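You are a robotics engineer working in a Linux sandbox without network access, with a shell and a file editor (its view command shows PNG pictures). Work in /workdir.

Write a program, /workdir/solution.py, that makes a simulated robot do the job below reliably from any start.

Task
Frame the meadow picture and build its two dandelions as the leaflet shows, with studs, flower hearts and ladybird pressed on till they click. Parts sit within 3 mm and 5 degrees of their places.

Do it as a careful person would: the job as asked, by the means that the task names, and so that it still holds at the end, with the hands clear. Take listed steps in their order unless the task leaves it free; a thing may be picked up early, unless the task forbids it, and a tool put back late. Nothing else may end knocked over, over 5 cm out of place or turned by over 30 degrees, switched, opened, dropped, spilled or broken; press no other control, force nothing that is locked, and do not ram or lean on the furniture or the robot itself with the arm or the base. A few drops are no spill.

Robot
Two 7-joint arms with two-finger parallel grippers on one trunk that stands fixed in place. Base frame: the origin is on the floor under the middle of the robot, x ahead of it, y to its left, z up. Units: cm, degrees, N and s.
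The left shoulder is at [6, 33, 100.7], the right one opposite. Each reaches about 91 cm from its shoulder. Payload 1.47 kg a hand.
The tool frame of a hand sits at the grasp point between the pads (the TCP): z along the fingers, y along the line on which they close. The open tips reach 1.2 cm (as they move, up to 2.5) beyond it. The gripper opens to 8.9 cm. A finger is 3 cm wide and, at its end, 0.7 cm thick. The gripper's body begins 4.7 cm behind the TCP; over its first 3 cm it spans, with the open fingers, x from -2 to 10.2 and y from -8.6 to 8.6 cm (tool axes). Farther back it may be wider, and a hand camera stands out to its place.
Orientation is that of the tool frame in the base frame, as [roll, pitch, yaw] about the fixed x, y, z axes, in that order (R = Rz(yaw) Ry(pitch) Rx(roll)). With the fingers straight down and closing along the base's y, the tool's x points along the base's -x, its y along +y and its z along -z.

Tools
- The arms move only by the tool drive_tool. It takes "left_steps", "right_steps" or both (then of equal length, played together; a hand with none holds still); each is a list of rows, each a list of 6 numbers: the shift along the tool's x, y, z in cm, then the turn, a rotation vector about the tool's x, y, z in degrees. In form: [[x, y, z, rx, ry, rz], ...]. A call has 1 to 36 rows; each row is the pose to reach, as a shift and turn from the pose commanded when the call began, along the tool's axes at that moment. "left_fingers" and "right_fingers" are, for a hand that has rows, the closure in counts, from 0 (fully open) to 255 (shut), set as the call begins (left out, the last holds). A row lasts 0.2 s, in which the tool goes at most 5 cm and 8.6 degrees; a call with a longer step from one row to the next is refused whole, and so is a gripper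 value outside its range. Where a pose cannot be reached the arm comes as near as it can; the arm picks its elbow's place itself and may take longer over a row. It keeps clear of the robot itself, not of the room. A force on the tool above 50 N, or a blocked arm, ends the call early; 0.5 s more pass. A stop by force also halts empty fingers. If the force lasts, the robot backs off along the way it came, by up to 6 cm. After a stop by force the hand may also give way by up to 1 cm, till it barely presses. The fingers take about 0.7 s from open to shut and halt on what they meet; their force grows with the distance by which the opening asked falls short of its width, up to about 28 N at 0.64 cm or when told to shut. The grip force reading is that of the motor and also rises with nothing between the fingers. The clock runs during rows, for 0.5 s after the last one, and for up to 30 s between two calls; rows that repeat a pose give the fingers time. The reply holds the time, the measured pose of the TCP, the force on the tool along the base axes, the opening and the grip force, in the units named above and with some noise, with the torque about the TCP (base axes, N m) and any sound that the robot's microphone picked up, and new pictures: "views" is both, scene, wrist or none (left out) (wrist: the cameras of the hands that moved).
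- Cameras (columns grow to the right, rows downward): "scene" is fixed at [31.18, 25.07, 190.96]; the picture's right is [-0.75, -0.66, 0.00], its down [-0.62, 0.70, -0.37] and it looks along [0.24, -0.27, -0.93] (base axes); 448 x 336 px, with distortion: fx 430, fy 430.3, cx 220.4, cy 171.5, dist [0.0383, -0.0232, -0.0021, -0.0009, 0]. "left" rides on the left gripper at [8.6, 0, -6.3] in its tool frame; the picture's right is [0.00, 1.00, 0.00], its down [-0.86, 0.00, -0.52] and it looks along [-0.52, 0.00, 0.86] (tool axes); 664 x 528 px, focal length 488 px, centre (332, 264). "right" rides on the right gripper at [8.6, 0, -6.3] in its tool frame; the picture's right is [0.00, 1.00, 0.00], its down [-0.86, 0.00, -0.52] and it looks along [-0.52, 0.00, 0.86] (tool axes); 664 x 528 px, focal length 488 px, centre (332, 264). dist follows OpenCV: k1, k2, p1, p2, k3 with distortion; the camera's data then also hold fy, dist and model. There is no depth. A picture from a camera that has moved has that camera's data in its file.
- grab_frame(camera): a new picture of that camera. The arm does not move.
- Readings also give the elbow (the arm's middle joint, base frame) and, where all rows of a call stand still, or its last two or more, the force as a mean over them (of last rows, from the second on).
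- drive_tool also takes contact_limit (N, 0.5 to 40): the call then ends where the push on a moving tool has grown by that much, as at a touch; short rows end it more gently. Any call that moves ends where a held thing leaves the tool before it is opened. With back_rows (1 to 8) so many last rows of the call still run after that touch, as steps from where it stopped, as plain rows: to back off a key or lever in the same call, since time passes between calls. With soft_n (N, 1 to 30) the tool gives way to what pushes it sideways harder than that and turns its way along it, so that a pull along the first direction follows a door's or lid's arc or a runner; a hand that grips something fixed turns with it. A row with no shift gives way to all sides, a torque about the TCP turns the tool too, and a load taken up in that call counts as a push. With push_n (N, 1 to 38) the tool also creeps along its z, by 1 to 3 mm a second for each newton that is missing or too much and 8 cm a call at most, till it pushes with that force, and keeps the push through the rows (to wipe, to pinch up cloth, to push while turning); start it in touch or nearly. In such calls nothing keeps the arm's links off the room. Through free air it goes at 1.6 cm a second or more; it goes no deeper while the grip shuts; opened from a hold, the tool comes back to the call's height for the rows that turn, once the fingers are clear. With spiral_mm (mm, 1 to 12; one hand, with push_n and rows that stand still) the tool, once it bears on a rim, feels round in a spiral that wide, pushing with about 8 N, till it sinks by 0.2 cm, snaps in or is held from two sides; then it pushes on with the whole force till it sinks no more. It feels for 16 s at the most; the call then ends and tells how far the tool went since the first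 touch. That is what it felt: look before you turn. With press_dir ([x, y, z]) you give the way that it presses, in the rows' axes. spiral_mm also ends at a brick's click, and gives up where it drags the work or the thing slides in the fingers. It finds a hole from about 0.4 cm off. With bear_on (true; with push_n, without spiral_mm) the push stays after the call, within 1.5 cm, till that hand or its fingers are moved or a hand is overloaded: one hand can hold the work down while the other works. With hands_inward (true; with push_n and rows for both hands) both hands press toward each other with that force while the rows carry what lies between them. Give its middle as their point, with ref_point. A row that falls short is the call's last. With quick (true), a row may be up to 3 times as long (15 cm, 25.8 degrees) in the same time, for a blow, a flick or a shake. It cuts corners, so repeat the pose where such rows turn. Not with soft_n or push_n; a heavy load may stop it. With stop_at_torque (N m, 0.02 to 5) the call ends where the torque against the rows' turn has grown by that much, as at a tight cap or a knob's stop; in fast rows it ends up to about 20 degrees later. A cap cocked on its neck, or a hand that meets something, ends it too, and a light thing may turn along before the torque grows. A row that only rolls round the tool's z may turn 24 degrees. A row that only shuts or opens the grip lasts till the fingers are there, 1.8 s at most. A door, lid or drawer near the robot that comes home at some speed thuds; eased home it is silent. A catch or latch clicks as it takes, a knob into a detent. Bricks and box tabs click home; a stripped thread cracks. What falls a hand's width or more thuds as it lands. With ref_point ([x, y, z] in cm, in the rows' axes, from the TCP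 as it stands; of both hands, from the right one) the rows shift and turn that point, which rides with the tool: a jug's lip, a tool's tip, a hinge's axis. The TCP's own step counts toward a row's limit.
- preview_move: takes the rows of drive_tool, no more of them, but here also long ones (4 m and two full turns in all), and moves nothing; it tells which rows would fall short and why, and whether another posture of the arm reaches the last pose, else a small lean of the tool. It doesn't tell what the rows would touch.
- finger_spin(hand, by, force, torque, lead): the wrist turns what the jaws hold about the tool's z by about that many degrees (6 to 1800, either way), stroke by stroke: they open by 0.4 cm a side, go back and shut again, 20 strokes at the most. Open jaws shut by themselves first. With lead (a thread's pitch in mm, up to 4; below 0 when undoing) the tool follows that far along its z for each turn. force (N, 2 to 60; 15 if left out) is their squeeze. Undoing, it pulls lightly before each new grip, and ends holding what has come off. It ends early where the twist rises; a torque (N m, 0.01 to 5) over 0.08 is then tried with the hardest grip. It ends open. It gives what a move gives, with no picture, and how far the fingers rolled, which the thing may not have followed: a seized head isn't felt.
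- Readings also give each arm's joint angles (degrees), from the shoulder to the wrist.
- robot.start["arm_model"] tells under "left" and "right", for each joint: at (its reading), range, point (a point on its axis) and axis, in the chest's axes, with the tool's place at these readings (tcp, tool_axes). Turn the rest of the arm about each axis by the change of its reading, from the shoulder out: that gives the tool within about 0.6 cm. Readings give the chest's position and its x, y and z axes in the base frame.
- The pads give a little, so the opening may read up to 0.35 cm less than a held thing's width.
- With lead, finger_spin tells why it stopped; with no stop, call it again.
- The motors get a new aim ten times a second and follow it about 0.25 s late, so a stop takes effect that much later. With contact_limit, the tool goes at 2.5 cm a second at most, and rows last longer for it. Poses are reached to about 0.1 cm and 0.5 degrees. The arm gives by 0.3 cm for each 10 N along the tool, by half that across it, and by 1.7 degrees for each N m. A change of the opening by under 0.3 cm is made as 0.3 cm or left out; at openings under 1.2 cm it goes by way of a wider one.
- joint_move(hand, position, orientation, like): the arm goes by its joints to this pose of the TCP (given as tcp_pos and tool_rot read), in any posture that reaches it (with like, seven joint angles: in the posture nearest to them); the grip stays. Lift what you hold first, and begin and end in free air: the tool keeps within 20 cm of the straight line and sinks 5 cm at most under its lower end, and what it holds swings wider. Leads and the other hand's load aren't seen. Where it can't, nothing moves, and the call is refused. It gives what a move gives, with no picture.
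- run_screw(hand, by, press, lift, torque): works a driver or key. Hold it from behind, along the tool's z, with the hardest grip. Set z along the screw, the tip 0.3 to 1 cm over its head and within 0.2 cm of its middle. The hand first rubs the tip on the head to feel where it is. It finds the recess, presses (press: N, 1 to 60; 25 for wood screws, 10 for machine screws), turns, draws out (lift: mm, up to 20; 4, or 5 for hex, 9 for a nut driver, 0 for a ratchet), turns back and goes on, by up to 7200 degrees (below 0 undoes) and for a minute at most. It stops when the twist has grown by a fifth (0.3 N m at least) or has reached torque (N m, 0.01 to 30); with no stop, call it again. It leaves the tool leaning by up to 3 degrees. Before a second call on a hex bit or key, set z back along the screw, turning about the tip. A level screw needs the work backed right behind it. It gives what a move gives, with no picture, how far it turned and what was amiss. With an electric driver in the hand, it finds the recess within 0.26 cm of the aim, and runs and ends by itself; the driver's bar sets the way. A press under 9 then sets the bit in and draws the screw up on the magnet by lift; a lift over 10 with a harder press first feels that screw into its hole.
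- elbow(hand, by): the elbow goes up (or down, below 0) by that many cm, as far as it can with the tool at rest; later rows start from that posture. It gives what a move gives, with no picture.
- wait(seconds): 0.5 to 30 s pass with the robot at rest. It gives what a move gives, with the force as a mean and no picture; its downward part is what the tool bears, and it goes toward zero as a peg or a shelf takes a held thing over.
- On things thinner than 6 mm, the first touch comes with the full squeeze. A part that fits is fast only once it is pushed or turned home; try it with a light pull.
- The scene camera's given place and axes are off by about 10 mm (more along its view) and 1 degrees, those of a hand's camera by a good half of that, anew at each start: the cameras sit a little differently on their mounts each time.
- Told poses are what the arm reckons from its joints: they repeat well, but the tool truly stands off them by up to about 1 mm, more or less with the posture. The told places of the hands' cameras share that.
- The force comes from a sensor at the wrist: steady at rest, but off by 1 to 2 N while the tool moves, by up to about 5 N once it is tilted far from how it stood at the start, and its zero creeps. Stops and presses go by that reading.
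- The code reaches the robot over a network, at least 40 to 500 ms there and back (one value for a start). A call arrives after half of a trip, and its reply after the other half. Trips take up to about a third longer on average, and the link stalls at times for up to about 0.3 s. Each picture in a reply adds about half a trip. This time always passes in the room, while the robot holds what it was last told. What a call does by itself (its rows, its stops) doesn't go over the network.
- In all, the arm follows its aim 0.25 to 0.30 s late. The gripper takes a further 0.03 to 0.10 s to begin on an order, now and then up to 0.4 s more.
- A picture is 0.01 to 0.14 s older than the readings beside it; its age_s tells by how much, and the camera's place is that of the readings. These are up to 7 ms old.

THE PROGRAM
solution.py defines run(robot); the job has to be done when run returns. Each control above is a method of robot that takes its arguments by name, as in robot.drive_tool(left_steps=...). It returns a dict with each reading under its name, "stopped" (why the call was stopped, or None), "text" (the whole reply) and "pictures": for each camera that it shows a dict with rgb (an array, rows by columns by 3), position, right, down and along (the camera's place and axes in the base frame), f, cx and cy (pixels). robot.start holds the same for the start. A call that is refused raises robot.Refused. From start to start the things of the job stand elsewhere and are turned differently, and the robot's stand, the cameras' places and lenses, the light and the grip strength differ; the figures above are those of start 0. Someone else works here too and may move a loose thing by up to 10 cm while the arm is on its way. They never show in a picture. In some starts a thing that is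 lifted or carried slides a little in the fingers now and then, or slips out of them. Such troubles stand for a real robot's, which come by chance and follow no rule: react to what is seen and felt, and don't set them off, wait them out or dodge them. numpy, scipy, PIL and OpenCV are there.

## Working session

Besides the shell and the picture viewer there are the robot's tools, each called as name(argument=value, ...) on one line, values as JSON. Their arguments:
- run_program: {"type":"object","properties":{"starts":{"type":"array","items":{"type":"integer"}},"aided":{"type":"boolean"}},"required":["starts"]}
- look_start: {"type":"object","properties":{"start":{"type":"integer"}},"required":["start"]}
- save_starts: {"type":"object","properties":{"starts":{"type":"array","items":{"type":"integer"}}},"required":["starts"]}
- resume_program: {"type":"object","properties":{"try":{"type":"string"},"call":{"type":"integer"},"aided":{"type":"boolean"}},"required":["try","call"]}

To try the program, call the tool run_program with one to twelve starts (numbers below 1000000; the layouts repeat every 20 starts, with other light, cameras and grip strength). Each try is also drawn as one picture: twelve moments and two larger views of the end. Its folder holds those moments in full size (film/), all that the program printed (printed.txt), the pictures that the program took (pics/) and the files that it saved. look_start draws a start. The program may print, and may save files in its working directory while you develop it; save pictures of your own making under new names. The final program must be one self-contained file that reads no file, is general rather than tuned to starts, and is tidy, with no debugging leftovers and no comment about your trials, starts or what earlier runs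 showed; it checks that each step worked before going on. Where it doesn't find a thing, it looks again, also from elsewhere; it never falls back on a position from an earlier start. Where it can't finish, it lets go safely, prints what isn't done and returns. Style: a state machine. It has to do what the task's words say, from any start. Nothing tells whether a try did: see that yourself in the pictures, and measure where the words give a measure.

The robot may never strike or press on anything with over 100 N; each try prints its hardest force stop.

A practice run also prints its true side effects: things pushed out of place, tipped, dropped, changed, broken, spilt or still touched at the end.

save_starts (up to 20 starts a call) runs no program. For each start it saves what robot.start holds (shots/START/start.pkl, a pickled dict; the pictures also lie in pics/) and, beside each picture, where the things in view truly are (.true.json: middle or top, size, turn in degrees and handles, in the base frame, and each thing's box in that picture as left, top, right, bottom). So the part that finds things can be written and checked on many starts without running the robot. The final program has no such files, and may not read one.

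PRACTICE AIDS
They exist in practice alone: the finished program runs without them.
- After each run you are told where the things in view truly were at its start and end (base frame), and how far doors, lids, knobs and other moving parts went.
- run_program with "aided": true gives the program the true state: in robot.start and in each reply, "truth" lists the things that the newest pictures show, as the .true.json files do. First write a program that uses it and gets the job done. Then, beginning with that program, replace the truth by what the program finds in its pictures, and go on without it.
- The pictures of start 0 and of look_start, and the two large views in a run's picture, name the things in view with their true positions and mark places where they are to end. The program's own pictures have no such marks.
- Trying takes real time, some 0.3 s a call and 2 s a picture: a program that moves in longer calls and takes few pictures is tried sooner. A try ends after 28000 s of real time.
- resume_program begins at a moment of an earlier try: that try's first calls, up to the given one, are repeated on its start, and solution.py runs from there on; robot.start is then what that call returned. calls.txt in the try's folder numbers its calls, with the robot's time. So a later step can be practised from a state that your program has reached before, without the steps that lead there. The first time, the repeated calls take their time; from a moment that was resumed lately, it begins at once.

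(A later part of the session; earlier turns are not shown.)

```bash
cd /workdir && cat src/a_geometry.py src/b_kit.py
```

```text
"""Frame the meadow picture and build its two dandelions (units: cm, degrees, N).

Each hand calibrates its camera on the picture board and maps the table. Then every
part is found, picked, measured in the fingers together with its peg, set on and checked.
"""
from bisect import insort
from collections import Counter
from contextlib import suppress
from copy import copy
from dataclasses import dataclass, field, replace
from enum import Enum, auto
from functools import cache, cached_property
from itertools import islice, product, takewhile

import cv2
import numpy as np
from numpy.linalg import inv, norm
from scipy.ndimage import gaussian_filter1d
from scipy.spatial import ConvexHull
from scipy.spatial.transform import Rotation


# ---------------------------------------------------------------- geometry

X, Y, Z = np.eye(3)
FINGERS_DOWN = np.diag([-1.0, 1.0, -1.0, 1.0])


def frame(place=(0, 0, 0), turn=(0, 0, 0)):
    """A pose from a place and a rotation vector."""
    pose = np.eye(4)
    pose[:3, :3] = Rotation.from_rotvec(turn, degrees=True).as_matrix()
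    pose[:3, 3] = place
    return pose


def flat(place, yaw=0.0):
    return frame(place, Z * yaw)


def apply(pose, points):
    return np.asarray(points, float) @ pose[:3, :3].T + pose[:3, 3]


def at(pose):
    return pose[:3, 3]


def shifted(pose, by):
    return frame(by) @ pose


def placed(pose, place):
    return shifted(pose, np.asarray(place) - at(pose))


def turn_of(pose):
    return Rotation.from_matrix(pose[:3, :3]).as_rotvec(degrees=True)


def bearing(vector):
    return np.degrees(np.arctan2(vector[1], vector[0]))


def wrap(angle, period=360.0):
    return (angle + period / 2) % period - period / 2


def lean_of(pose):
    """The shortest turn that takes the vertical to the pose's z axis."""
    axis = np.cross(Z, pose[:3, 2])
    angle = np.degrees(np.arctan2(norm(axis), pose[2, 2]))
    return angle * (axis / norm(axis) if norm(axis) > 1e-9 else Y)


def yaw_of(pose):
    return bearing((frame(turn=-lean_of(pose)) @ pose)[:2, 0])


def tool_pose(place, yaw, lean=(0, 0, 0)):
    """Fingers down, the camera looking toward yaw; then the whole hand leant."""
    return frame(place, lean) @ flat((0, 0, 0), yaw) @ FINGERS_DOWN


def circle(radius, z, middle=(0, 0), corners=32):
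    angle = np.linspace(0, 2 * np.pi, corners + 1)
    return np.c_[middle[0] + radius * np.cos(angle), middle[1] + radius * np.sin(angle),
                 np.full(corners + 1, z)]


class Solid:
    """A convex body that knows its outline and what it hides."""

    def __init__(self, points):
        self.points = points = np.asarray(points, float)
        hull = ConvexHull(points)
        self.planes = np.unique(hull.equations.round(4), axis=0)
        self.middle = (points.min(0) + points.max(0)) / 2
        self.radius = norm(points - self.middle, axis=1).max()
        face, corner = np.divmod(np.arange(hull.simplices.size), 3)
        other = hull.neighbors[face, corner]
        bend = np.sum(hull.equations[face, :3] * hull.equations[other, :3], axis=1)
        keep = (face < other) & (bend < 1 - 1e-6)
        face, corner, other = face[keep], corner[keep], other[keep]
        self.ends = np.stack([points[hull.simplices[face, (corner + k) % 3]] for k in (1, 2)], 1)
        self.faces = np.stack([hull.equations[face], hull.equations[other]], 1)
        self.sharp = bend[keep] < 0.1

    def edges(self, eye):
        front = self.faces @ np.r_[eye, 1] > 0
        return self.ends[(front[:, 0] != front[:, 1]) | (self.sharp & front[:, 0])]

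    def hides(self, points, eye, grow):
        ray = eye - points
        ray /= norm(ray, axis=1)[:, None]
        near = norm(np.cross(self.middle - points, ray), axis=1) < self.radius + 2 * abs(grow)
        height = points[near] @ self.planes[:, :3].T + self.planes[:, 3] - grow
        rate = ray[near] @ self.planes[:, :3].T + 1e-12
        enters = np.where(rate < 0, -height / rate, -np.inf).max(1, initial=0.05)
        leaves = np.where(rate > 0, -height / rate, np.inf).min(1, initial=np.inf)
        near[near] = enters < leaves
        return near


def box(x, y, z):
    return Solid(list(product(x, y, z)))


def turned(profile, middle=(0, 0), corners=32):
    return Solid(np.vstack([circle(r, z, middle, corners)[:-1] for r, z in profile]))


def lattice(ranges, step):
    axes = [np.linspace(a, b, int(np.ceil(abs(b - a) / step)) + 1) for a, b in ranges]
    return np.array(list(product(*axes)))


@dataclass
class Shape:
    """What a thing looks like."""
    solids: list = field(default_factory=list)    # bodies with a clean outline
    marks: list = field(default_factory=list)     # loops on them, anticlockwise from outside
    ragged: list = field(default_factory=list)    # bodies that only hide
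    blanks: list = field(default_factory=list)    # points at which it shows no edge

    def __add__(self, other):
        return Shape(self.solids + other.solids, self.marks + other.marks,
                     self.ragged + other.ragged)

    def moved(self, pose):
        return Shape([Solid(apply(pose, s.points)) for s in self.solids],
                     [apply(pose, mark) for mark in self.marks],
                     [Solid(apply(pose, s.points)) for s in self.ragged])

    @cached_property
    def points(self):
        return np.vstack([solid.points for solid in self.solids + self.ragged])

    def edges(self, eye):
        found = [solid.edges(eye) for solid in self.solids]
        found += [np.stack([m[:-1], m[1:]], 1) for m in self.marks
                  if np.cross(m[1] - m[0], m[2] - m[1]) @ (eye - m[0]) > 0]
        return np.vstack(found) if found else np.zeros((0, 2, 3))

    def cover(self, pose, grow=-0.01):
        return [(solid, pose, grow) for solid in self.solids + self.ragged]



# ---------------------------------------------------------------- the kit

SLAB_TOP, PANEL_TOP, LAYER, PEG_STUB = 1.2, 1.7, 0.9, 0.85
FRAME_TOP = SLAB_TOP + 2 * LAYER
CORNERS = [(-8.7, -11.7), (8.7, -11.7), (-8.7, 11.7), (8.7, 11.7)]
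LEFT_FLOWER, RIGHT_FLOWER, LADYBIRD_PEG = (2.2, 5.2), (3.0, -3.0), (-3.6, -7.0)


def peg(middle, foot, seat):
    top = seat + PEG_STUB
    return turned([(0.29, foot), (0.29, top - 0.13), (0.2, top)], middle, 16)


PEGS = Shape([peg(LADYBIRD_PEG, PANEL_TOP, PANEL_TOP)]
             + [peg(m, SLAB_TOP, FRAME_TOP) for m in CORNERS]
             + [peg(m, PANEL_TOP, PANEL_TOP + 3 * LAYER) for m in (LEFT_FLOWER, RIGHT_FLOWER)])
BOARD = Shape([box((-9.97, 9.97), (-12.97, 12.97), (0, SLAB_TOP)),
               box((-7.18, 7.18), (-10.18, 10.18), (SLAB_TOP, PANEL_TOP))] + PEGS.solids)


@dataclass(eq=False)
class Kind:
    """A kind of part. Its origin is the middle of its underside, its x along its length."""
    name: str
    shape: Shape
    skin: np.ndarray     # points on its upper side
    tint: tuple          # its colour against the table's, as View.tints gives it
    width: float
    height: float
    length: float
    period: int          # the turn after which it is alike again; 0 if it is round
    clicks: bool = False
    holes: tuple = ((0, 0, 0),)    # where the pegs go in

    @property
    def is_rail(self):
        return self.length > self.width

    @property
    def middle(self):
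        return Z * self.height / 2

    @cached_property
    def filling(self):
        """Points throughout the part; for a rail, throughout the box round it."""
        corners = self.shape.points
        points = lattice(zip(corners.min(0) + 0.2, corners.max(0) - 0.2), 1.1 if self.is_rail else self.width / 7)
        planes = Solid(corners).planes
        return points[(points @ planes[:, :3].T + planes[:, 3]).max(1) < -0.05]

    def likeness(self, tints):
        spread = (0.22, 0.27, 0.5) if self.is_rail else (0.08 + 0.15 * abs(self.tint[0]), 0.22, 0.4)
        return np.exp(-0.5 * np.sum(((tints - self.tint) / spread) ** 2, axis=-1))

    def gaps(self, pose, seat):
        """How far each hole stands above its place."""
        return (apply(pose, self.holes) - apply(seat, self.holes))[:, 2]

    def alike(self, pose):
        """The poses that the part can't be told from."""
        return [pose @ flat((0, 0, 0), turn) for turn in np.arange(0, 360, self.period or 15)]


def rail(name, length, tongue):
    hole, top = length / 2 - 1.3, 2 * LAYER
    body = hole - 1.37
    solids = [box((-body, body), (-1.29, 1.29), (0, top))]
    solids += [box((s * body, s * length / 2), (-1.29, 1.29), tongue) for s in (1, -1)]
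    marks = [circle(0.405, z, (s * hole, 0))[::way] for s in (1, -1) for z, way in zip(tongue, (-1, 1))]
    skin = lattice([(-hole + 1.5, hole - 1.5), (-0.7, 0.7), (top, top)], 1.4)
    return Kind(name, Shape(solids, marks), skin, (0.6, 0.6, -0.6), 2.6, top, length, 180,
                holes=((hole, 0, tongue[0]), (-hole, 0, tongue[0])))


def ring(name, width, tint):
    body = turned([(width / 2, 0), (width / 2, 0.55), (0.8, LAYER)])
    skin = np.vstack([circle(share * width, 0.75, corners=20) for share in (0.26, 0.36)])
    shape = Shape([], [circle(0.368, LAYER)], [body], list(circle(0.75, LAYER, corners=16)))
    return Kind(name, shape, skin, tint, width, LAYER, width, 0)


def cap(name, width, wall, height, tint, period=0):
    arc = np.radians(np.arange(0, 90, 14.5))
    dome = zip(width / 2 * np.cos(arc), wall + (height - wall) * np.sin(arc))
    body = turned([(width / 2 - 0.08, 0), (width / 2, 0.08), *dome])
    skin = np.vstack([circle(share * width, wall, corners=20) for share in (0.15, 0.32)])
    shape = Shape([body], [circle(0.37, 0)[::-1]])
    return Kind(name, shape, skin, tint, width, height, width, period, clicks=True)


LONG_RAIL = rail("long rail", 26, (0, LAYER))
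SHORT_RAIL = rail("short rail", 20, (LAYER, 2 * LAYER))
CALYX = ring("calyx", 5.5, (-0.11, 0.27, -0.25))
YELLOW_RING = ring("yellow wide ring", 4.7, (0.35, 0.19, 0.2))
WHITE_RING = ring("white wide ring", 4.7, (0.23, 0.98, 0.3))
ORANGE_RING = ring("orange small ring", 3.3, (0.57, 0.27, 0.0))
GREY_RING = ring("grey small ring", 3.3, (0.22, 0.98, 0.0))
STUD = cap("stud", 1.9, 0.92, 1.406, (0.5, 0.19, -0.15))
YELLOW_HEART = cap("yellow heart", 2.0, 1.03, 1.48, (0.35, 0.15, 0.2))
BROWN_HEART = cap("brown heart", 2.0, 1.03, 1.485, (0.55, 0.47, -0.72))
LADYBIRD = cap("ladybird", 2.2, 1.0, 1.7, (1.75, 0.58, -1.25), 360)
LADYBIRD.shape.ragged.append(turned([(0.45, 0.05), (0.45, 0.85)], (1.0, 0), 12))


@dataclass(eq=False)
class Step:
    """A part's seat on the board, as the leaflet shows it."""
    kind: Kind
    seat: np.ndarray
    where: str

    def __str__(self):
        return f"{self.kind.name} ({self.where})"

    @cached_property
    def pegs(self):
        return Shape([min(PEGS.solids, key=lambda solid: norm(solid.middle[:2] - hole[:2]))
                      for hole in apply(self.seat, self.kind.holes)])

    @property
    def depth(self):
        """How far the part sinks from the peg's tip to its seat."""
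        return self.pegs.points[:, 2].max() - apply(self.seat, self.kind.holes[0])[2]

    @cached_property
    def shape(self):
        return self.kind.shape.moved(self.seat)


def flower_steps(layer, left, right):
    z = PANEL_TOP + layer * LAYER
    return [Step(left, flat((*LEFT_FLOWER, z)), "left flower"),
            Step(right, flat((*RIGHT_FLOWER, z)), "right flower")]


LEAFLET = ([Step(LONG_RAIL, flat((-8.7, 0, SLAB_TOP), 90), "near side"),
            Step(LONG_RAIL, flat((8.7, 0, SLAB_TOP), 90), "far side"),
            Step(SHORT_RAIL, flat((0, -11.7, SLAB_TOP)), "right side"),
            Step(SHORT_RAIL, flat((0, 11.7, SLAB_TOP)), "left side")]
           + [Step(STUD, flat((*corner, FRAME_TOP)), where + " corner") for corner, where
              in zip(CORNERS, ("near right", "far right", "near left", "far left"))]
           + flower_steps(0, CALYX, CALYX)
           + flower_steps(1, YELLOW_RING, WHITE_RING)
           + flower_steps(2, ORANGE_RING, GREY_RING)
           + flower_steps(3, YELLOW_HEART, BROWN_HEART)
           + [Step(LADYBIRD, flat((*LADYBIRD_PEG, PANEL_TOP), -90), "meadow")])
KINDS = list(dict.fromkeys(step.kind for step in LEAFLET))
```

```bash
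cd /workdir && cat src/c_view.py
```

```text
# ---------------------------------------------------------------- pictures

class View:
    """A hand camera's picture, with the poses of camera and tool."""

    def __init__(self, hand, picture):
        self.hand, self.width = hand, hand.width
        self.rgb = np.asarray(picture["rgb"], np.uint8)
        self.size = np.array(self.rgb.shape[1::-1])
        self.focal, self.centre = picture["f"], np.array([picture["cx"], picture["cy"]])
        self.tool = placed(camera_pose(picture) @ inv(hand.mount), at(hand.pose))
        self.told = self.tool @ hand.mount

    @property
    def pose(self):
        return self.told @ self.hand.camera_error

    def project(self, points):
        seen = apply(inv(self.pose), points)
        return seen[..., :2] / np.maximum(seen[..., 2:], 0.1) * self.focal + self.centre

    def inside(self, pixels, border=4):
        return ((pixels > border) & (pixels < self.size - 1 - border)).all(-1)

    @cached_property
    def smooth(self):
        return cv2.GaussianBlur(self.rgb.astype(np.float32), None, 1.0)

    @cached_property
    def tints(self):
        """The colours against those of the table nearby."""
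        logs = np.log(self.smooth + 8)
        base = np.log(self.hand.table_colour + 8)
        for _ in range(2):
            bare = is_bare(tint(logs - base))
            base = np.median(logs[bare], axis=0) if bare.any() else base
        sums = np.dstack([logs * bare[..., None], bare]).astype(np.float32)[::4, ::4]
        sums = cv2.GaussianBlur(sums, None, 12) + 0.02 * np.r_[base, 1] * (bare.mean() + 0.01)
        sums = cv2.resize(sums, tuple(self.size))
        return tint(logs - sums[..., :3] / sums[..., 3:])

    def share(self, test, points, cover):
        """The mean of a test of the tints at the shown ones of these points; NaN if few are."""
        pixels = self.project(points[self.shows(points, cover)])
        return test(sample(self.tints, pixels[None])).mean() if len(pixels) > 3 else np.nan

    def fingers(self):
        return finger_shape(self.width).cover(self.tool, 0.12 + self.hand.doubt)

    def shows(self, points, cover):
        """Which points are in the picture and behind neither the fingers nor the cover."""
        seen = self.inside(self.project(points))
        for solid, pose, grow in self.fingers() + cover:
            back = inv(pose)
            seen[seen] = ~solid.hides(apply(back, points[seen]), apply(back, at(self.pose)), grow)
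        return seen

    def mask(self, cover, margin):
        """The pixels that the cover takes up, and a margin of pixels round them."""
        mask = np.zeros(self.rgb.shape[:2], np.uint8)
        for solid, pose, _ in cover:
            outline = self.project(apply(pose, solid.points)).clip(-5000, 5000)
            cv2.fillConvexPoly(mask, cv2.convexHull(outline.astype(np.int32)), 1)
        return cv2.dilate(mask, np.ones((3, 3)), iterations=int(margin)) > 0

    def contour(self, shape, pose, cover, count=500):
        """Points on the visible edges of a shape, and the edges' normals in the picture."""
        ends = apply(pose, shape.edges(apply(inv(pose), at(self.pose))))
        ends = ends[(apply(inv(self.pose), ends)[..., 2] > 1).any(1)]
        along = np.diff(self.project(ends), axis=1)[:, 0]
        length = np.clip(norm(along, axis=1), 1e-6, 1200)
        run = np.r_[0, np.cumsum(length)]
        spacing = np.clip(run[-1] / count, 1.5, 6)
        stops = np.arange(spacing / 2, run[-1], spacing)
        edge = np.searchsorted(run, stops) - 1
        share = ((stops - run[edge]) / length[edge])[:, None]
        points = ends[edge, 0] * (1 - share) + ends[edge, 1] * share
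        step = ends[edge, 1] - ends[edge, 0]
        along = self.project(points + 1e-3 * step) - self.project(points)
        normals = along[:, ::-1] * (-1, 1) / (norm(along, axis=1)[:, None] + 1e-12)
        seen = self.shows(points, shape.cover(pose) + cover)
        return points[seen], normals[seen]

    def flow(self, points, twists, origin):
        """How the points' pixels move for one unit of each twist (shift, turn) about origin."""
        spin = np.radians(twists[:, 3:])
        moves = twists[:, None, :3] + np.cross(spin[:, None], points - origin)
        return (self.project(points + 1e-3 * moves) - self.project(points)) * 1e3

    @cached_property
    def edge_fields(self):
        """Structure tensors of the colour gradient against the local brightness, by blur."""
        fields = {}
        for blur in (3, 1.5):
            image = cv2.GaussianBlur(self.rgb.astype(np.float32), None, blur)
            level = cv2.GaussianBlur(image, None, 4) + 14
            dv, du = [g * blur / level for g in np.gradient(image, axis=(0, 1))]
            fields[blur] = np.stack([du * du, du * dv, dv * dv], -1).sum(2)
        return fields

    def nearest_edges(self, pixels, normals, reach):
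        """The offset along each normal to the likeliest edge, and whether there is one."""
        if not len(pixels):
            return np.zeros(0), np.zeros(0, bool)
        offsets = np.arange(-reach - 3, reach + 3.01, 0.5)
        line = pixels[:, None] + offsets[:, None] * normals[:, None]
        aside = (normals[:, ::-1] * (1, -1))[:, None]
        profile = np.mean([sample(self.rgb, line + k * aside) for k in (-1.5, 0, 1.5)], axis=0)
        slope = 2 * gaussian_filter1d(profile, 1.8, axis=1, order=1)
        strength = norm(slope / (profile.mean(1, keepdims=True) + 14), axis=2)
        before, here, after = strength[:, 5:-7], strength[:, 6:-6], strength[:, 7:-5]
        peak = (here >= before) & (here > after) & (here > 0.025)
        best = (peak * np.sqrt(here) * np.exp(-(offsets[6:-6] / reach) ** 2)).argmax(1)
        before, here, after, peak = (a[np.arange(len(best)), best]
                                     for a in (before, here, after, peak))
        between = 0.25 * (before - after) / np.minimum(before - 2 * here + after, -1e-9)
        return np.where(peak, offsets[6:-6][best] + between, 0), peak


def sample(image, pixels):
    return cv2.remap(image.astype(np.float32), pixels.astype(np.float32), None, cv2.INTER_LINEAR,
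                     borderMode=cv2.BORDER_REPLICATE)


def tint(logs):
    """Redness, blueness and lightness from the logarithm of a ratio of colours."""
    red, green, blue = np.moveaxis(logs, -1, 0)
    return np.stack([red - green, np.exp(blue - green), green], -1)


def lightness(tints):
    return tints[..., 2]


def is_bare(tints):
    """Where the tints are those of the table, lit or in shadow."""
    red, blue, light = np.moveaxis(tints, -1, 0)
    dark = np.clip(-light, 0, 1)
    return ((red > -0.3) & (red < 0.1 + 0.08 * dark) & (light > -1.3)
            & (blue > 0.85 - 0.35 * dark) & (blue < 1.3))


def camera_pose(picture):
    axes = np.c_[picture["right"], picture["down"], picture["along"]]
    return frame(picture["position"], Rotation.from_matrix(axes).as_rotvec(degrees=True))


def freedoms(shifts=(), turns=(), pivot=(0, 0, 0)):
    """Twists, each as long as the doubt along it."""
    return np.array([np.r_[s, 0, 0, 0] for s in shifts]
                    + [np.r_[np.cross(pivot, np.radians(t)), t] for t in turns])


def twisted(pose, twist, origin):
    return frame(origin + twist[:3], twist[3:]) @ frame(-origin) @ pose


def search(view, shape, pose, free, cover):
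    """Coarse fit: the pose within the freedoms whose contour lies best on the picture's edges."""
    points, normals = view.contour(shape, pose, cover)
    if len(points) < 8:
        return pose
    every = len(points) // 300 + 1
    blanks = apply(pose, np.reshape(shape.blanks, (-1, 3)))
    points = np.vstack([points[::every], blanks])
    nu, nv = np.vstack([normals[::every], np.zeros((len(blanks), 2))]).T
    edge = np.hypot(nu, nv) > 0
    weights = np.where(edge, 1 / edge.sum(), -0.7 / max(len(blanks), 1))
    pixels, flow = view.project(points), view.flow(points, free, at(pose))
    chance = np.random.default_rng(0)
    parents = np.zeros((1, len(free)))
    for spread, blur, count in ((1.1, 3, 2500), (0.35, 3, 1200), (0.15, 1.5, 1200), (0.05, 1.5, 600)):
        trials = np.vstack([parents, parents[chance.integers(len(parents), size=count)]
                            + spread * chance.normal(size=(count, len(free)))])
        u, v = np.moveaxis(np.rint(pixels + np.tensordot(trials, flow, 1)).astype(int)
                           .clip(0, view.size - 1), -1, 0)
        uu, uv, vv = np.moveaxis(view.edge_fields[blur][v, u], -1, 0)
        across = np.maximum(uu * nu * nu + 2 * uv * nu * nv + vv * nv * nv, 0)
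        along = np.sqrt(np.maximum(uu + vv - across, 0))
        strength = np.where(edge, np.maximum(np.sqrt(across) - along, 0), along)
        score = strength / (strength + 0.08) @ weights - 0.004 * (trials ** 2).sum(1)
        parents = trials[np.argsort(-score)[:12]]
    return twisted(pose, parents[0] @ free, at(pose))


def edge_rows(view, shape, pose, cover, reach):
    """The contour's points, normals, offsets to the picture's edges and robust weights."""
    points, normals = view.contour(shape, pose, cover)
    offsets, found = view.nearest_edges(view.project(points), normals, reach)
    return points, normals, offsets, found / (1 + (2.5 * offsets / reach) ** 2) ** 2


def refine(views, shape, pose, free, cover, reaches=(5, 3, 2, 2), expected=None):
    """Fine fit. Gives the pose and the share of its contour that lies on edges."""
    expected = pose if expected is None else expected
    origin = at(expected)
    change = pose @ inv(expected)
    amounts = np.r_[apply(change, origin) - origin, turn_of(change)] @ np.linalg.pinv(free)
    for reach in reaches:
        rows = []
        for view in views:
            points, normals, offsets, weights = edge_rows(view, shape, pose, cover, reach)
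            rows.append((np.sum(view.flow(points, free, at(pose)) * normals, axis=2), offsets, weights))
        rates, offsets, weights = (np.hstack(column) for column in zip(*rows))
        if len(offsets) < 8:
            return pose, 0.0
        weights = weights * 32 / np.sqrt(len(offsets)) / reach ** 2
        amounts += np.linalg.solve(rates * weights @ rates.T + np.eye(len(free)),
                                   rates @ (weights * offsets) - amounts)
        pose = twisted(expected, amounts @ free, origin)
    return pose, float(np.mean((weights > 0) & (np.abs(offsets) < 1.3)))


def fit(view, shape, pose, free, cover, reaches=(5, 3, 2, 2)):
    return refine([view], shape, search(view, shape, pose, free, cover), free, cover, reaches, pose)


def fit_camera(hand, views, board, table_known):
    """Fits the hand camera's mounting and the board's pose to all views at once."""
    ways = freedoms([X, Y, Z * (0.001 if table_known else 3)], [Z])
    doubt = np.array([0.6, 0.6, 1.3, 0.7, 0.7, 0.7])
    loose = freedoms([X * 0.9, Y * 0.9, Z * 0.9], [Z * 0.7])
    matches = [refine([v], BOARD, search(v, BOARD, board, loose, []), freedoms(np.eye(3), np.eye(3)),
                      [], (6, 4, 3, 2)) for v in views]
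    good = [(v, inv(v.pose) @ pose) for v, (pose, support) in zip(views, matches) if support > 0.55]
    sights = []
    for view, seen in good:
        pose = view.pose @ seen
        points, normals, offsets, weights = edge_rows(view, BOARD, pose, [], 2)
        sights.append((view, apply(inv(pose), points), normals,
                       np.sum(view.project(points) * normals, axis=1) + offsets, weights))
    for _ in range(6):
        error = np.r_[at(hand.camera_error), turn_of(hand.camera_error)]
        stiffness = np.r_[1 / doubt ** 2, np.ones(4)]
        matrix, vector = np.diag(stiffness), -stiffness * np.r_[error, np.zeros(4)]
        for view, points, normals, lines, weights in sights:
            points = apply(board, points)
            axes = view.pose[:3, :3].T
            flow = np.vstack([-view.flow(points, freedoms(axes, axes), at(view.pose)),
                              view.flow(points, ways, at(board))])
            rates = np.sum(flow * normals, axis=2)
            matrix += rates * weights @ rates.T
            vector += rates @ (weights * (lines - np.sum(view.project(points) * normals, axis=1)))
        step = np.linalg.solve(matrix, vector)
        hand.camera_error = hand.camera_error @ frame(step[:3], step[3:6])
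        board = twisted(board, step[6:] @ ways, at(board))
    misses = [np.average(np.abs(lines - np.sum(view.project(apply(board, points)) * normals, 1)),
                         weights=weights) for view, points, normals, lines, weights in sights]
    log("cal", misses, at(board), yaw_of(board), at(hand.camera_error))
    if len(misses) < len(views) - 1 or max(misses) > 1.2:
        raise Trouble("the pictures of the board don't agree")
    return board


def ladybird_facing(view, pose):
    """The ladybird's pose, turned so that its seam, spots and head lie as in the picture."""
    arc, angle = np.radians(np.arange(5, 80, 6))[:, None], np.radians(np.arange(360))
    x, y = 1.1 * np.cos(arc) * np.cos(angle), 1.1 * np.cos(arc) * np.sin(angle)
    z = np.broadcast_to(1 + 0.7 * np.sin(arc), x.shape)
    spots = np.minimum(np.hypot(abs(x) - 0.36, abs(y) - 0.5), np.hypot(x, abs(y) - 0.97) + (z < 1.1))
    black = (spots < 0.17) | (abs(y) < 0.045)
    points = apply(pose, np.dstack([x, y, z]))
    normals = np.dstack([x, y, (z - 1) * (1.1 / 0.7) ** 2]) @ pose[:3, :3].T
    rays = at(view.pose) - points
    facing = np.sum(normals * rays, axis=2) / norm(normals, axis=2) / norm(rays, axis=2)
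    seen = (facing > 0.3) & view.shows(points.reshape(-1, 3), []).reshape(x.shape)
    if seen.sum() < 100:
        return pose
    red = sample(view.rgb[..., 0], view.project(points))
    dark = np.clip(1 - red / (np.median(red[seen]) + 1), 0, 1)
    weights = seen * facing * np.cos(arc) * (dark - 0.35)
    pose = pose @ flat((0, 0, 0), max(range(-90, 90),
                                      key=lambda k: np.sum(weights * np.roll(black, k, axis=1))))
    eye = apply(inv(pose), at(view.pose))
    if abs(eye[0]) < abs(eye[1]):
        return pose
    near_end = lattice([(1.1 * np.sign(eye[0]),) * 2, (-0.25, 0.25), (0.5, 0.7)], 0.1)
    end, body = (np.median(sample(view.tints[..., 0], view.project(p[None])))
                 for p in (apply(pose, near_end), points[seen]))
    return pose if (end < 0.55 * body) == (eye[0] > 0) else pose @ flat((0, 0, 0), 180)


def held_pose(view, kind, grip):
    """The held part's pose, which may have slid or pivoted between the pads; or None."""
    expected, side = view.tool @ grip, view.tool[:3, 1]
    ray = at(view.tool) - at(view.pose)
    ray, across = ray / norm(ray), np.cross(ray, side) / norm(ray)
    if kind.is_rail:
        length, up = expected[:3, 0], np.cross(expected[:3, 0], side)
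        free = freedoms([length * 0.3, side * 0.15, up * 0.15], [side * 3, up * 0.4, length * 0.5],
                        at(view.tool) - at(expected))
    else:
        free = freedoms([across * 0.3, side * 0.06, ray * 0.01], [side / 2])
    pose, support = fit(view, kind.shape, expected, free, [])
    slid = kind.clicks and abs(across @ (at(pose) - at(expected))) > 0.17
    if slid or support < 0.8:
        free = np.vstack([free, freedoms([ray * 0.1])]) if slid else free
        pose, support = fit(view, kind.shape, pose, free, [])
    log("grip", support, at(inv(view.tool) @ pose) - at(grip), turn_of(inv(view.tool @ grip) @ pose))
    as_taken = kind.clicks and norm(at(pose) - at(expected)) < 0.12
    if support < (0.4 if as_taken else 0.6):
        return None
    if kind.is_rail:
        return refine([view], Shape(marks=kind.shape.marks), pose, freedoms([length * 0.05]), [], (3, 2))[0]
    return ladybird_facing(view, pose) if kind is LADYBIRD else pose


# ---------------------------------------------------------------- maps

class Grid:
    """The table's plane as an array: rows along x, columns along y."""
    CORNER, SPAN = np.array([14.0, -85.0]), (100, 160)

    def __init__(self, per_cm):
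        self.per_cm = per_cm
        self.shape = tuple(int(s * per_cm) for s in self.SPAN)
        self.xy = self.place(np.moveaxis(np.indices(self.shape), 0, -1))

    def place(self, cells):
        return self.CORNER + np.asarray(cells) / self.per_cm

    def cells(self, points):
        cells = np.rint((np.asarray(points)[..., :2] - self.CORNER) * self.per_cm).astype(int)
        return cells.clip(0, np.array(self.shape) - 1)

    def read(self, array, points):
        cells = self.cells(points)
        return array[cells[..., 0], cells[..., 1]]

    def stamp(self, points, margin=0.0):
        """The cells under the points' convex hull, or within the margin of it."""
        mask = np.zeros(self.shape, np.uint8)
        outline = cv2.convexHull(np.ascontiguousarray(self.cells(points)[:, ::-1], np.int32))
        cv2.polylines(mask, [outline], True, 1, max(1, round(2 * margin * self.per_cm)))
        return cv2.fillConvexPoly(mask, outline, 1) > 0

    def within(self, radius, place):
        return norm(self.xy - place[:2], axis=2) < radius

    def disc(self, radius, size=0):
        reach = int(np.ceil(max(radius, size) * self.per_cm))
        return np.hypot(*np.indices((2 * reach + 1,) * 2) - reach) <= radius * self.per_cm + 0.1

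    def oblong(self, half, yaw, size):
        reach = int(size * self.per_cm)
        x, y = (np.indices((2 * reach + 1,) * 2) - reach) / self.per_cm
        c, s = np.cos(np.radians(yaw)), np.sin(np.radians(yaw))
        return (np.abs(x * c + y * s) <= half[0]) & (np.abs(y * c - x * s) <= half[1])

    def morph(self, array, operation, radius):
        return cv2.morphologyEx(array.astype(np.float32), operation,
                                self.disc(radius).astype(np.uint8)).astype(array.dtype)

    def from_above(self, view, z, cover=()):
        """The pixel of each cell on the level z, and whether the view shows it."""
        pixels = view.project(np.dstack([self.xy, np.full(self.shape, z)]))
        hidden = view.mask(view.fingers(), 6 + 50 * view.hand.doubt) | view.mask(cover, 2)
        return pixels, view.inside(pixels, 2) & (sample(hidden, pixels) < 0.5)


COARSE, FINE = Grid(2), Grid(4)


def mean_under(values, seen, kernel, least):
    """The mean of the seen values under a kernel, NaN where too little of it is seen."""
    kernel = kernel.astype(np.float32) / kernel.sum()
    total, share = np.moveaxis(cv2.filter2D(np.dstack([values * seen, seen]).astype(np.float32), -1,
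                                            kernel, borderType=cv2.BORDER_CONSTANT), -1, 0)
    return np.where(share > least, total / np.maximum(share, least), np.nan)


def spot_board(view, shape, levels, cover):
    """The board's pose by its warm-coloured border, checked on its edges; or None."""
    best = (0.2, None)
    for z in levels:
        pixels, seen = COARSE.from_above(view, z + PANEL_TOP, cover)
        if seen.sum() < 1000:
            continue
        colours = sample(view.smooth, pixels)
        warmth = (colours[..., 0] - colours[..., 2]) / np.median(colours[seen][:, 1])
        for yaw in range(-30, 31, 5):
            outer, edge, window, core = (COARSE.oblong((10 + d, 13 + d), yaw, 19)
                                         for d in (1.6, 0, -2.7, -4.3))
            score = np.nan_to_num(mean_under(warmth, seen, edge & ~window, 0.7) - np.maximum(
                mean_under(warmth, seen, outer & ~edge, 0.5),
                mean_under(warmth, seen, window & ~core, 0.7)))
            cell = np.unravel_index(score.argmax(), score.shape)
            if score[cell] > best[0]:
                best = (score[cell], flat(np.r_[COARSE.place(cell), z], yaw))
    if best[1] is None:
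        return None
    free = freedoms([X * 0.6, Y * 0.6, (at(best[1]) - at(view.pose)) * 0.05], [Z * 2.5])
    pose = fit(view, shape, best[1], free, cover)[0]
    pose, support = refine([view], shape, pose, np.vstack([free, freedoms(turns=[X, Y])]), cover)
    return flat(at(pose), yaw_of(pose)) if support > 0.6 else None
```

```bash
cd /workdir && cat src/d_hand.py src/h_dev.py dev/run_dev.py
```

```text
# ---------------------------------------------------------------- hands

FULL_OPENING, SQUEEZE, HAND_LENGTH, WRIST_OFFSET = 8.9, 1.0, 24.65, 7.6
UPPER_ARM, FOREARM, ARM_LENGTH = 29.8, 35.1, 63.6
MOST_ROWS = 36
ELBOW_HOUSING = lattice([(-4, 4), (-13.5, 13.5), (0, 0)], 30)


class Trouble(Exception):
    """A step did not go as it should."""


class Stopped(Trouble):
    """The robot ended a move early."""


class BoardMoved(Trouble):
    """The board has to be found anew."""


def steep(pose):
    return bool(pose[2, 2] > -0.58)


def tip_reach(width):
    """How far the fingertips stand beyond the TCP at this opening."""
    return np.sqrt(5.5 ** 2 - (width / 2 - 0.893) ** 2) - 3.004


def finger_boxes(width):
    """Pad, bracket and knuckle of both fingers as ranges along the tool's x, y and z."""
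    tip = tip_reach(width)
    sizes = ((1.5, 0, 0.72, 0, 4.0), (0.95, 0.72, 1.45, 0.65, 4.0), (1.6, 0, 4.2, 3.8, 8.0))
    return [((-x, x), (side * (width / 2 + y0), side * (width / 2 + y1)), (tip - z1, tip - z0))
            for x, y0, y1, z0, z1 in sizes for side in (1, -1)]


@cache
def finger_shape(width):
    return Shape([box(*ranges) for ranges in finger_boxes(width)])


@cache
def hand_points(width):
    """Points all over the fingers, the gripper's body, the wrist and the camera."""
    fingers = [lattice(ranges, step) for ranges, step
               in zip(finger_boxes(width), (0.55, 0.55, 0.8, 0.8, 1.5, 1.5))]
    bulk = [lattice(ranges, 2.5) for ranges in (((-2, 2), (-6.5, 6.5), (-8, -5.5)),
                                                ((-3.8, 3.8), (-6.5, 6.5), (-17, -8)),
                                                ((-5, 5), (-5, 5), (-30, -17)),
                                                ((7, 11.3), (-1.5, 1.5), (-9.5, -5.3)))]
    return np.vstack(fingers + bulk)


class Hand:
    """One arm with its gripper and camera."""

    def __init__(self, robot, name):
        self.robot, self.name = robot, name
        self.side = 1 if name == "left" else -1
        self.model = robot.start["arm_model"][name]
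        self.chest = np.array(robot.start["chest position"])
        self.shoulder = self.chest + self.model["point"][0]
        self.read(robot.start)
        self.aim = self.pose
        self.mount = inv(self.pose) @ camera_pose(robot.start["pictures"][name])
        self.parking = self.upright((44, 32 * self.side, 120), self.mirrored(90))
        self.clicked = False
        self.forget_camera()

    def forget_camera(self):
        self.camera_error, self.doubt = np.eye(4), 0.5
        self.table = self.table_colour = None

    def read(self, reply):
        turn = Rotation.from_euler("xyz", reply[self.name + "_tool_rot"], degrees=True)
        self.pose = frame(reply[self.name + "_tcp_pos"], turn.as_rotvec(degrees=True))
        self.width = reply[self.name + "_width"]
        self.force = np.array(reply[self.name + "_ft_force"])
        self.joints = np.array(reply[self.name + "_joint angles"])

    def outward(self, place):
        return bearing(np.asarray(place)[:2] - self.shoulder[:2])

    def wind(self, pose):
        """The hand's yaw from the outward direction; the last joint can't pass 0 or 360."""
        return (yaw_of(pose @ FINGERS_DOWN) - self.outward(at(pose))) % 360

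    def mirrored(self, wind):
        """This hand's counterpart of a wind of the right hand."""
        return wind if self.side < 0 else 360 - wind

    def holds(self, part):
        return abs(self.width - part.span + 0.03) < (0.7 if part.fallen else 0.33)

    def wrist(self, pose):
        """The line from the shoulder to the wrist."""
        arm = at(pose) - HAND_LENGTH * pose[:3, 2] - self.shoulder
        across = arm - (arm @ pose[:3, 2]) * pose[:3, 2]
        return arm - WRIST_OFFSET * across / norm(across)

    def spare(self, pose):
        """By how many cm the pose is within reach; negative if it is not."""
        if not 16 <= self.wind(pose) <= 344:
            return -100.0
        stretch = norm(self.wrist(pose))
        least = 20 + 25 * (1 + pose[2, 2])
        return min(ARM_LENGTH - stretch, stretch - least, self.side * at(pose)[1] + 22)

    def leans_well(self, pose):
        """Leaning fingers have to point outward, and steep ones aside, to keep the wrist high."""
        aside = abs(wrap(bearing(pose[:3, 2]) - self.outward(at(pose))))
        return 42 < aside < 95 if steep(pose) else aside < 55 or pose[2, 2] < -0.95

    def first_in_reach(self, *poses):
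        return next((pose for pose in poses if self.spare(pose) > 0), poses[-1])

    def body(self, pose, width):
        """Points all over the hand at this pose, and round the elbow's housing."""
        wrist = self.wrist(pose)
        span = norm(wrist)
        bend = (UPPER_ARM ** 2 + span ** 2 - FOREARM ** 2) / (2 * UPPER_ARM * span)
        rise = np.arcsin(wrist[2] / span) + np.arccos(np.clip(bend, -1, 1))
        elbow = UPPER_ARM * np.array([np.cos(rise), 0, np.sin(rise)])
        housing = apply(flat(self.shoulder, bearing(wrist)), elbow + ELBOW_HOUSING)
        return np.vstack([apply(pose, hand_points(round(width, 1))), housing])

    def upright(self, place, wind=180):
        return tool_pose(place, self.outward(place) + wind)

    def kinematics(self, joints):
        """The tool's pose at these joint angles, and its rates of change with them."""
        model, pose, screws = self.model, frame(self.chest), []
        for point, axis, angle in zip(model["point"], model["axis"], joints - model["at"]):
            screws.append((apply(pose, point), pose[:3, :3] @ axis))
            pose = pose @ frame(point, np.multiply(axis, angle)) @ frame(np.negative(point))
        axes = Rotation.from_matrix(np.transpose(model["tool_axes"]))
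        pose = pose @ frame(model["tcp"], axes.as_rotvec(degrees=True))
        return pose, np.array([np.r_[np.radians(np.cross(axis, at(pose) - point)), axis]
                               for point, axis in screws]).T

    def posture(self, pose):
        """Joint angles for the pose with the elbow up, neither swung in nor out."""
        joints = np.array([-self.side * self.outward(at(pose)), 15, 0, 95, 0, 60,
                           self.side * (self.wind(pose) - 180)])
        for _ in range(8):
            reached, rates = self.kinematics(joints)
            rates[:, 2] = 0
            miss = np.r_[at(pose) - at(reached), turn_of(pose @ inv(reached))]
            step = np.linalg.solve(rates.T @ rates + 1e-3 * np.eye(7), rates.T @ miss)
            joints += step / max(1, np.abs(step).max() / 25)
        return wrap(joints)

    def righted(self, pose):
        """The upright pose from which the last joint need not turn on the way to this one."""
        return self.upright(at(pose), 180 + self.side * self.posture(pose)[6].clip(-160, 160))

    def between(self, start, goal, step, turn_step):
        """Poses on the straight way to the goal, turning the way that the last joint can."""
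        ends = np.array([np.r_[at(p), self.wind(p) + self.outward(at(p)), lean_of(p @ FINGERS_DOWN)]
                         for p in (start, goal)])
        change = ends[1] - ends[0]
        turn = abs(change[3]) + norm(change[4:])
        count = int(np.ceil(max(norm(change[:3]) / step, turn / turn_step, 1e-3)))
        states = ends[0] + np.outer(np.arange(1, count + 1) / count, change)
        return [tool_pose(state[:3], state[3], state[4:]) for state in states]

    def jump(self, pose):
        """Goes through free air by the joints, so that the elbow stays up; else straight."""
        angles = Rotation.from_matrix(pose[:3, :3]).as_euler("xyz", degrees=True)
        try:
            reply = self.robot.joint_move(hand=self.name, position=at(pose).tolist(),
                                          orientation=angles.tolist(), like=self.posture(pose).tolist())
        except self.robot.Refused:
            self.move(pose)
            return
        self.read(reply)
        self.aim = self.pose if reply["stopped"] else pose
        if reply["stopped"]:
            raise Stopped(reply["stopped"])

    def swing(self, goal, stride=25):
        """Goes a long way in several jumps."""
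        if goal is None:
            raise Trouble("the pose is out of reach")
        for pose in self.between(self.aim, goal, stride, 25 if steep(self.aim) or steep(goal) else 400):
            self.jump(pose)

    def drive(self, poses, opening=None, **options):
        """One call of drive_tool through these poses; gives its reply."""
        steps = [inv(self.aim) @ pose for pose in poses]
        options[self.name + "_steps"] = [np.r_[at(s), turn_of(s)].round(4).tolist() for s in steps]
        if opening is not None:
            counts = np.clip(round(255 * (1 - opening / FULL_OPENING)), 0, 255)
            options[self.name + "_fingers"] = int(counts)
        reply = self.robot.drive_tool(**options)
        self.read(reply)
        self.clicked |= any(sound in str(reply.get("heard")) for sound in ("snap", "click"))
        stopped = reply["stopped"] or ""
        if "as much as was asked" in stopped:
            way = at(poses[-1]) - at(self.aim)
            self.aim = shifted(self.aim, way * (way @ (at(self.pose) - at(self.aim))) / (way @ way))
        elif stopped or norm(at(self.pose) - at(poses[-1])) > 1.5:
            self.aim = self.pose
            if "spiral_mm" not in options:
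                raise Stopped(stopped or "the arm fell short")
        else:
            self.aim = poses[-1]
        return reply

    def move(self, *goals, opening=None):
        """Goes straight from one goal nearby to the next."""
        poses = [self.aim]
        for goal in goals:
            poses += self.between(poses[-1], goal, 2, 6)
        for first in range(1, len(poses), MOST_ROWS):
            self.drive(poses[first:first + MOST_ROWS], opening)

    def feel(self, goal, limit, step=0.4):
        """Goes straight toward the goal; tells whether it met something on the way."""
        step = max(step, norm(at(goal) - at(self.aim)) / (MOST_ROWS - 2))
        reply = self.drive(self.between(self.aim, goal, step, 4), contact_limit=limit)
        return bool(reply["stopped"])

    def spiral(self):
        """Feels round for the peg on whose tip the held part bears."""
        self.drive([self.aim] * 2, push_n=5, spiral_mm=4, press_dir=(-self.aim[2, :3]).tolist())
        self.aim = self.pose

    def grip(self, opening):
        self.drive([self.aim] * 3, opening)

    def take(self, part, pick):
        """Goes round a part and shuts the fingers on it."""
        self.move(pick @ frame(-2.6 * Z))
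        if self.feel(pick, 3, 0.3) and norm(at(self.pose) - at(pick)) > 0.3:
            raise Trouble(f"the fingers met something at the {part.kind.name}")
        self.grip(part.span - SQUEEZE)
        log("width", self.width)
        if not self.holds(part):
            raise Trouble(f"the fingers hold {self.width:.2f} cm, not a {part.kind.name}")

    def look(self):
        reply = self.drive([self.aim], views="wrist")
        return View(self, reply["pictures"][self.name])

    def viewpoint(self, target, distance, wind):
        """A reachable pose from which the camera looks at the target, or None."""
        outward = self.outward(target)
        axis = flat((0, 0, 0), outward)[:3, 1]
        for lean in range(0, 50, 5):
            pose = tool_pose((0, 0, 0), outward + wind, -lean * axis)
            sight = apply(pose @ self.mount, np.array([0, -0.06, 1]) * distance)
            pose = shifted(pose, target - sight)
            if self.spare(pose) > 0.5:
                return pose
        return None


def log(*a): pass
def debug(*a): pass


import pickle,time,sys,traceback
T0=time.time(); REC=[]; N=[0]; JOB=[None]
def fmt(a):
    if isinstance(a,str) or a is None or isinstance(a,(bool,np.bool_)): return str(a)
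    return str(np.round(np.asarray(a,float),2).tolist())
import builtins
LOG=open('log.txt','w',buffering=1)
def quiet(*a,**k): builtins.print(*a,file=LOG)
def print(*a,**k): builtins.print(*a,f'[call {N[0]} pic {len(REC)}]'); quiet(*a)
def log(*a):
    quiet('   ',*[fmt(x) for x in a])
    if a[0]=='FOUND' and TRUTH: a=a+(str([(t['name'],t['centre'],t['tilt']) for t in things(TRUTH[-1][1]) if norm(t['centre']-a[1])<2.5]),)
    if a[0] in('LOST','FOUND','spiral'): builtins.print('   ',*[fmt(x) for x in a],(JOB[0].plan.part if a[0]=='spiral' else JOB[0].lost).kind.name,f'[call {N[0]} pic {len(REC)}]')
def debug(view,items,cover=[]):
    im=(255*(view.rgb/255.)**.75).astype(np.uint8)
    for k,(shape,pose) in enumerate(items):
        p,n=view.contour(shape,pose,cover if k else [],900)
        for u in view.project(p)[::2]: cv2.circle(im,tuple(np.rint(u*16).astype(int)),6,(255,0,255),-1,cv2.LINE_AA,4)
    cv2.imwrite(f'dbg_{len(REC)-1:03d}.jpg',im[...,::-1])
class Spy:
    def __init__(s,r): s.r=r; s.start=r.start; s.Refused=r.Refused; s.t=0
    def __getattr__(s,n):
        def f(**k):
            try: rep=getattr(s.r,n)(**k)
            except s.Refused:
                if n=='joint_move': h=[h for h in JOB[0].hands if h.name==k['hand']][0]; print('refused',h.name,fmt(at(h.pose)),fmt(h.pose[:3,2]),h.joints.round(),'->',fmt(k['position']),np.round(k['like']))
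                raise
            N[0]+=1; s.t=rep.get('t',s.t)
            st=rep.get('stopped')
            if rep.get('truth') and rep.get('pictures'): TRUTH.append((len(REC),rep['truth']))
            extra=[x for x in rep if not x.startswith(('left_','right_','chest')) and x not in ('stopped','text','t','pictures','truth','stops so far','taken') and not x.startswith(('stopped','hardest')) and 'joints allow' not in x and x!='heard' or (x=='heard' and rep[x]!='snap')]
            if (st and 'as was asked' not in st) or extra: (quiet if 'spiral_mm' in k else print)('    #',N[0],n,str(st)[:160],[(x,rep[x]) for x in extra])
            return rep
        return f
_look=Hand.look
def look(s):
    v=_look(s); j=JOB[0]; sc=j.scene
    REC.append(dict(hand=s.name,mount=s.mount,err=s.camera_error,rgb=cv2.imencode('.png',v.rgb,[cv2.IMWRITE_PNG_COMPRESSION,1])[1],told=v.told,width=v.width,f=v.focal,state=j.now,board=sc and sc.board,mounted=sc and len(sc.mounted),colour=s.table_colour,grip=j.plan.grip if j.holding else None,kind=j.plan.part.kind.name if j.plan else None,loose=sc and [(p.kind.name,p.pose) for p in sc.loose]))
    return v
Hand.look=look
def save(job):
    sc=job.scene
    d=dict(hands=[(h.camera_error,h.table_colour,h.aim,h.mount,h.table) for h in job.hands],hand=job.hands.index(job.hand),board=sc.board,home=sc.home,ground=np.packbits(sc.ground),loose=[(p.kind.name,p.pose) for p in sc.loose],mounted=len(sc.mounted))
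    pickle.dump(d,open(f'ck_{N[0]}.pkl','wb'))
def restore(job,blob):
    d=pickle.loads(blob); K={k.name:k for k in KINDS}
    for h,(e,c,a,m,t) in zip(job.hands,d['hands']): h.camera_error,h.table_colour,h.aim,h.mount,h.table,h.doubt=e,c,a,m,t,0
    job.hand=job.hands[d['hand']]; sc=job.scene=Scene(d['home']); sc.board=d['board']; sc.ground=np.unpackbits(d['ground']).reshape(FINE.shape)>0
    sc.loose=[Part(K[n],p,Counter({K[n]:1})) for n,p in d['loose']]; sc.mounted=LEAFLET[:d['mounted']]
    job.calibrated=True; job.find_board=lambda: State.CHOOSE
RESUME=None; STOP=99
TRUTH=[]
def things(t): return t['things'] if isinstance(t,dict) else t
def verdict(robot,job):
    T=[]
    try:
        if job.holding or job.steps: print('VERDICT FAIL unfinished'); return
        for p,d in (((-3.6,-7,2),16),((0,0,0),42)):
            job.look_at(apply(job.scene.board,p),d,job.hand.mirrored(300)); T+=things(TRUTH[-1][1])
        for p,w in (((-9,-13,2),240),((-9,-11,2),120),((-10,-10,2),330)):
            if not any('ladyb' in t['name'] for t in T): job.look_at(apply(job.scene.board,p),15,job.hand.mirrored(w)); T+=things(TRUTH[-1][1])
    except Exception as e: print('verdict look',e)
    b=[t for t in T if t['name']=='meadow picture']
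    c=[t['centre'][:2] for t in T if t['name']=='corner stud']; c=np.unique(c,axis=0)
    if len(c)!=4: print('VERDICT studs?',c); return
    c=c[np.argsort(c[:,1])]; yaw=bearing(c[2:].mean(0)-c[:2].mean(0))-90
    b=[dict(centre=np.r_[c.mean(0),0],yaw=yaw-90)]
    B=flat((*b[0]['centre'][:2],74),yaw); bad=[]; o=99
    for st in LEAFLET:
        want=apply(B@st.seat,Z*st.kind.height/2); t=min(T,key=lambda t:norm(t['centre']-want)); d=t['centre']-want
        if t.get('tilt',0)>4 or norm(d[:2])>.3 or abs(d[2])>.11+.04*(st.kind is LADYBIRD) or abs(max(t['size'][:2])-st.kind.length)>.15: bad.append((str(st),t['name'],d.round(2).tolist()))
        if st.kind is LADYBIRD: o=wrap(t['yaw']-b[0]['yaw'])
    b0=next((t for _,tt in [(0,robot.start['truth'])]+TRUTH for t in things(tt) if t['name']=='meadow picture'),dict(centre=b[0]['centre'],yaw=b[0]['yaw']))
    print('VERDICT','OK' if not bad and abs(o)<5 else 'FAIL',bad[:4],'ladybird %.1f'%o,'board moved',(np.array(b[0]['centre'])-b0['centre'])[:2].round(1).tolist(),'%.1f'%(b[0]['yaw']-b0['yaw']))
def run(robot):
    spy=Spy(robot)
    if RESUME:
        spy.start=dict(pickle.loads(RESUME[2]),**{k:v for k,v in robot.start.items() if k!='pictures'}); N[0]=RESUME[0]
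    job=JOB[0]=Job(spy)
    if RESUME: restore(job,RESUME[1])
    else: pickle.dump({'arm_model':robot.start['arm_model'],'pictures':{n:{k:v for k,v in p.items() if k!='rgb'} for n,p in robot.start['pictures'].items()}},open('start.pkl','wb'))
    for st in State:
        name=st.name.lower()
        if hasattr(job,name):
            def wrapd(f=getattr(job,name),name=name):
                job.now=name; p=job.plan
                if name=='choose': save(job)
                if name=='choose' and len(job.scene.mounted)>=STOP: return State.DONE
                if name=='pick': quiet(f"PICK {p.part.kind.name} {at(p.part.pose)[:2].round(1)} {p.hand.name} wind {p.hand.wind(p.pick):.0f} lean {norm(lean_of(p.pick@FINGERS_DOWN)):.0f} cost {p.cost:.1f} spot {None if p.spot is None else at(p.spot)[:2]} | call {N[0]} pic {len(REC)} t {spy.t:.0f} real {time.time()-T0:.0f}")
                elif name not in('choose','check','align','insert','press'): (print if name in('search','set_aside','retake','refind_board','hand_over') else quiet)(name.upper(),f'| call {N[0]} pic {len(REC)} t {spy.t:.0f}',fmt(at(job.destination)-at(job.scene.board)) if name=='slide' else [k.name for k in job.scene.missing()] if name=='search' else '')
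                return f()
            setattr(job,name,wrapd)
    try: job.run()
    except Exception: print(traceback.format_exc())
    if 'truth' in robot.start: verdict(robot,job)
    print('END calls',N[0],'pics',len(REC),'t',spy.t,'real',round(time.time()-T0),'MB',__import__('resource').getrusage(0).ru_maxrss//1024)
    pickle.dump(dict(truth=TRUTH,views=REC,ground=job.scene and job.scene.ground),open('rec.pkl','wb'))
```

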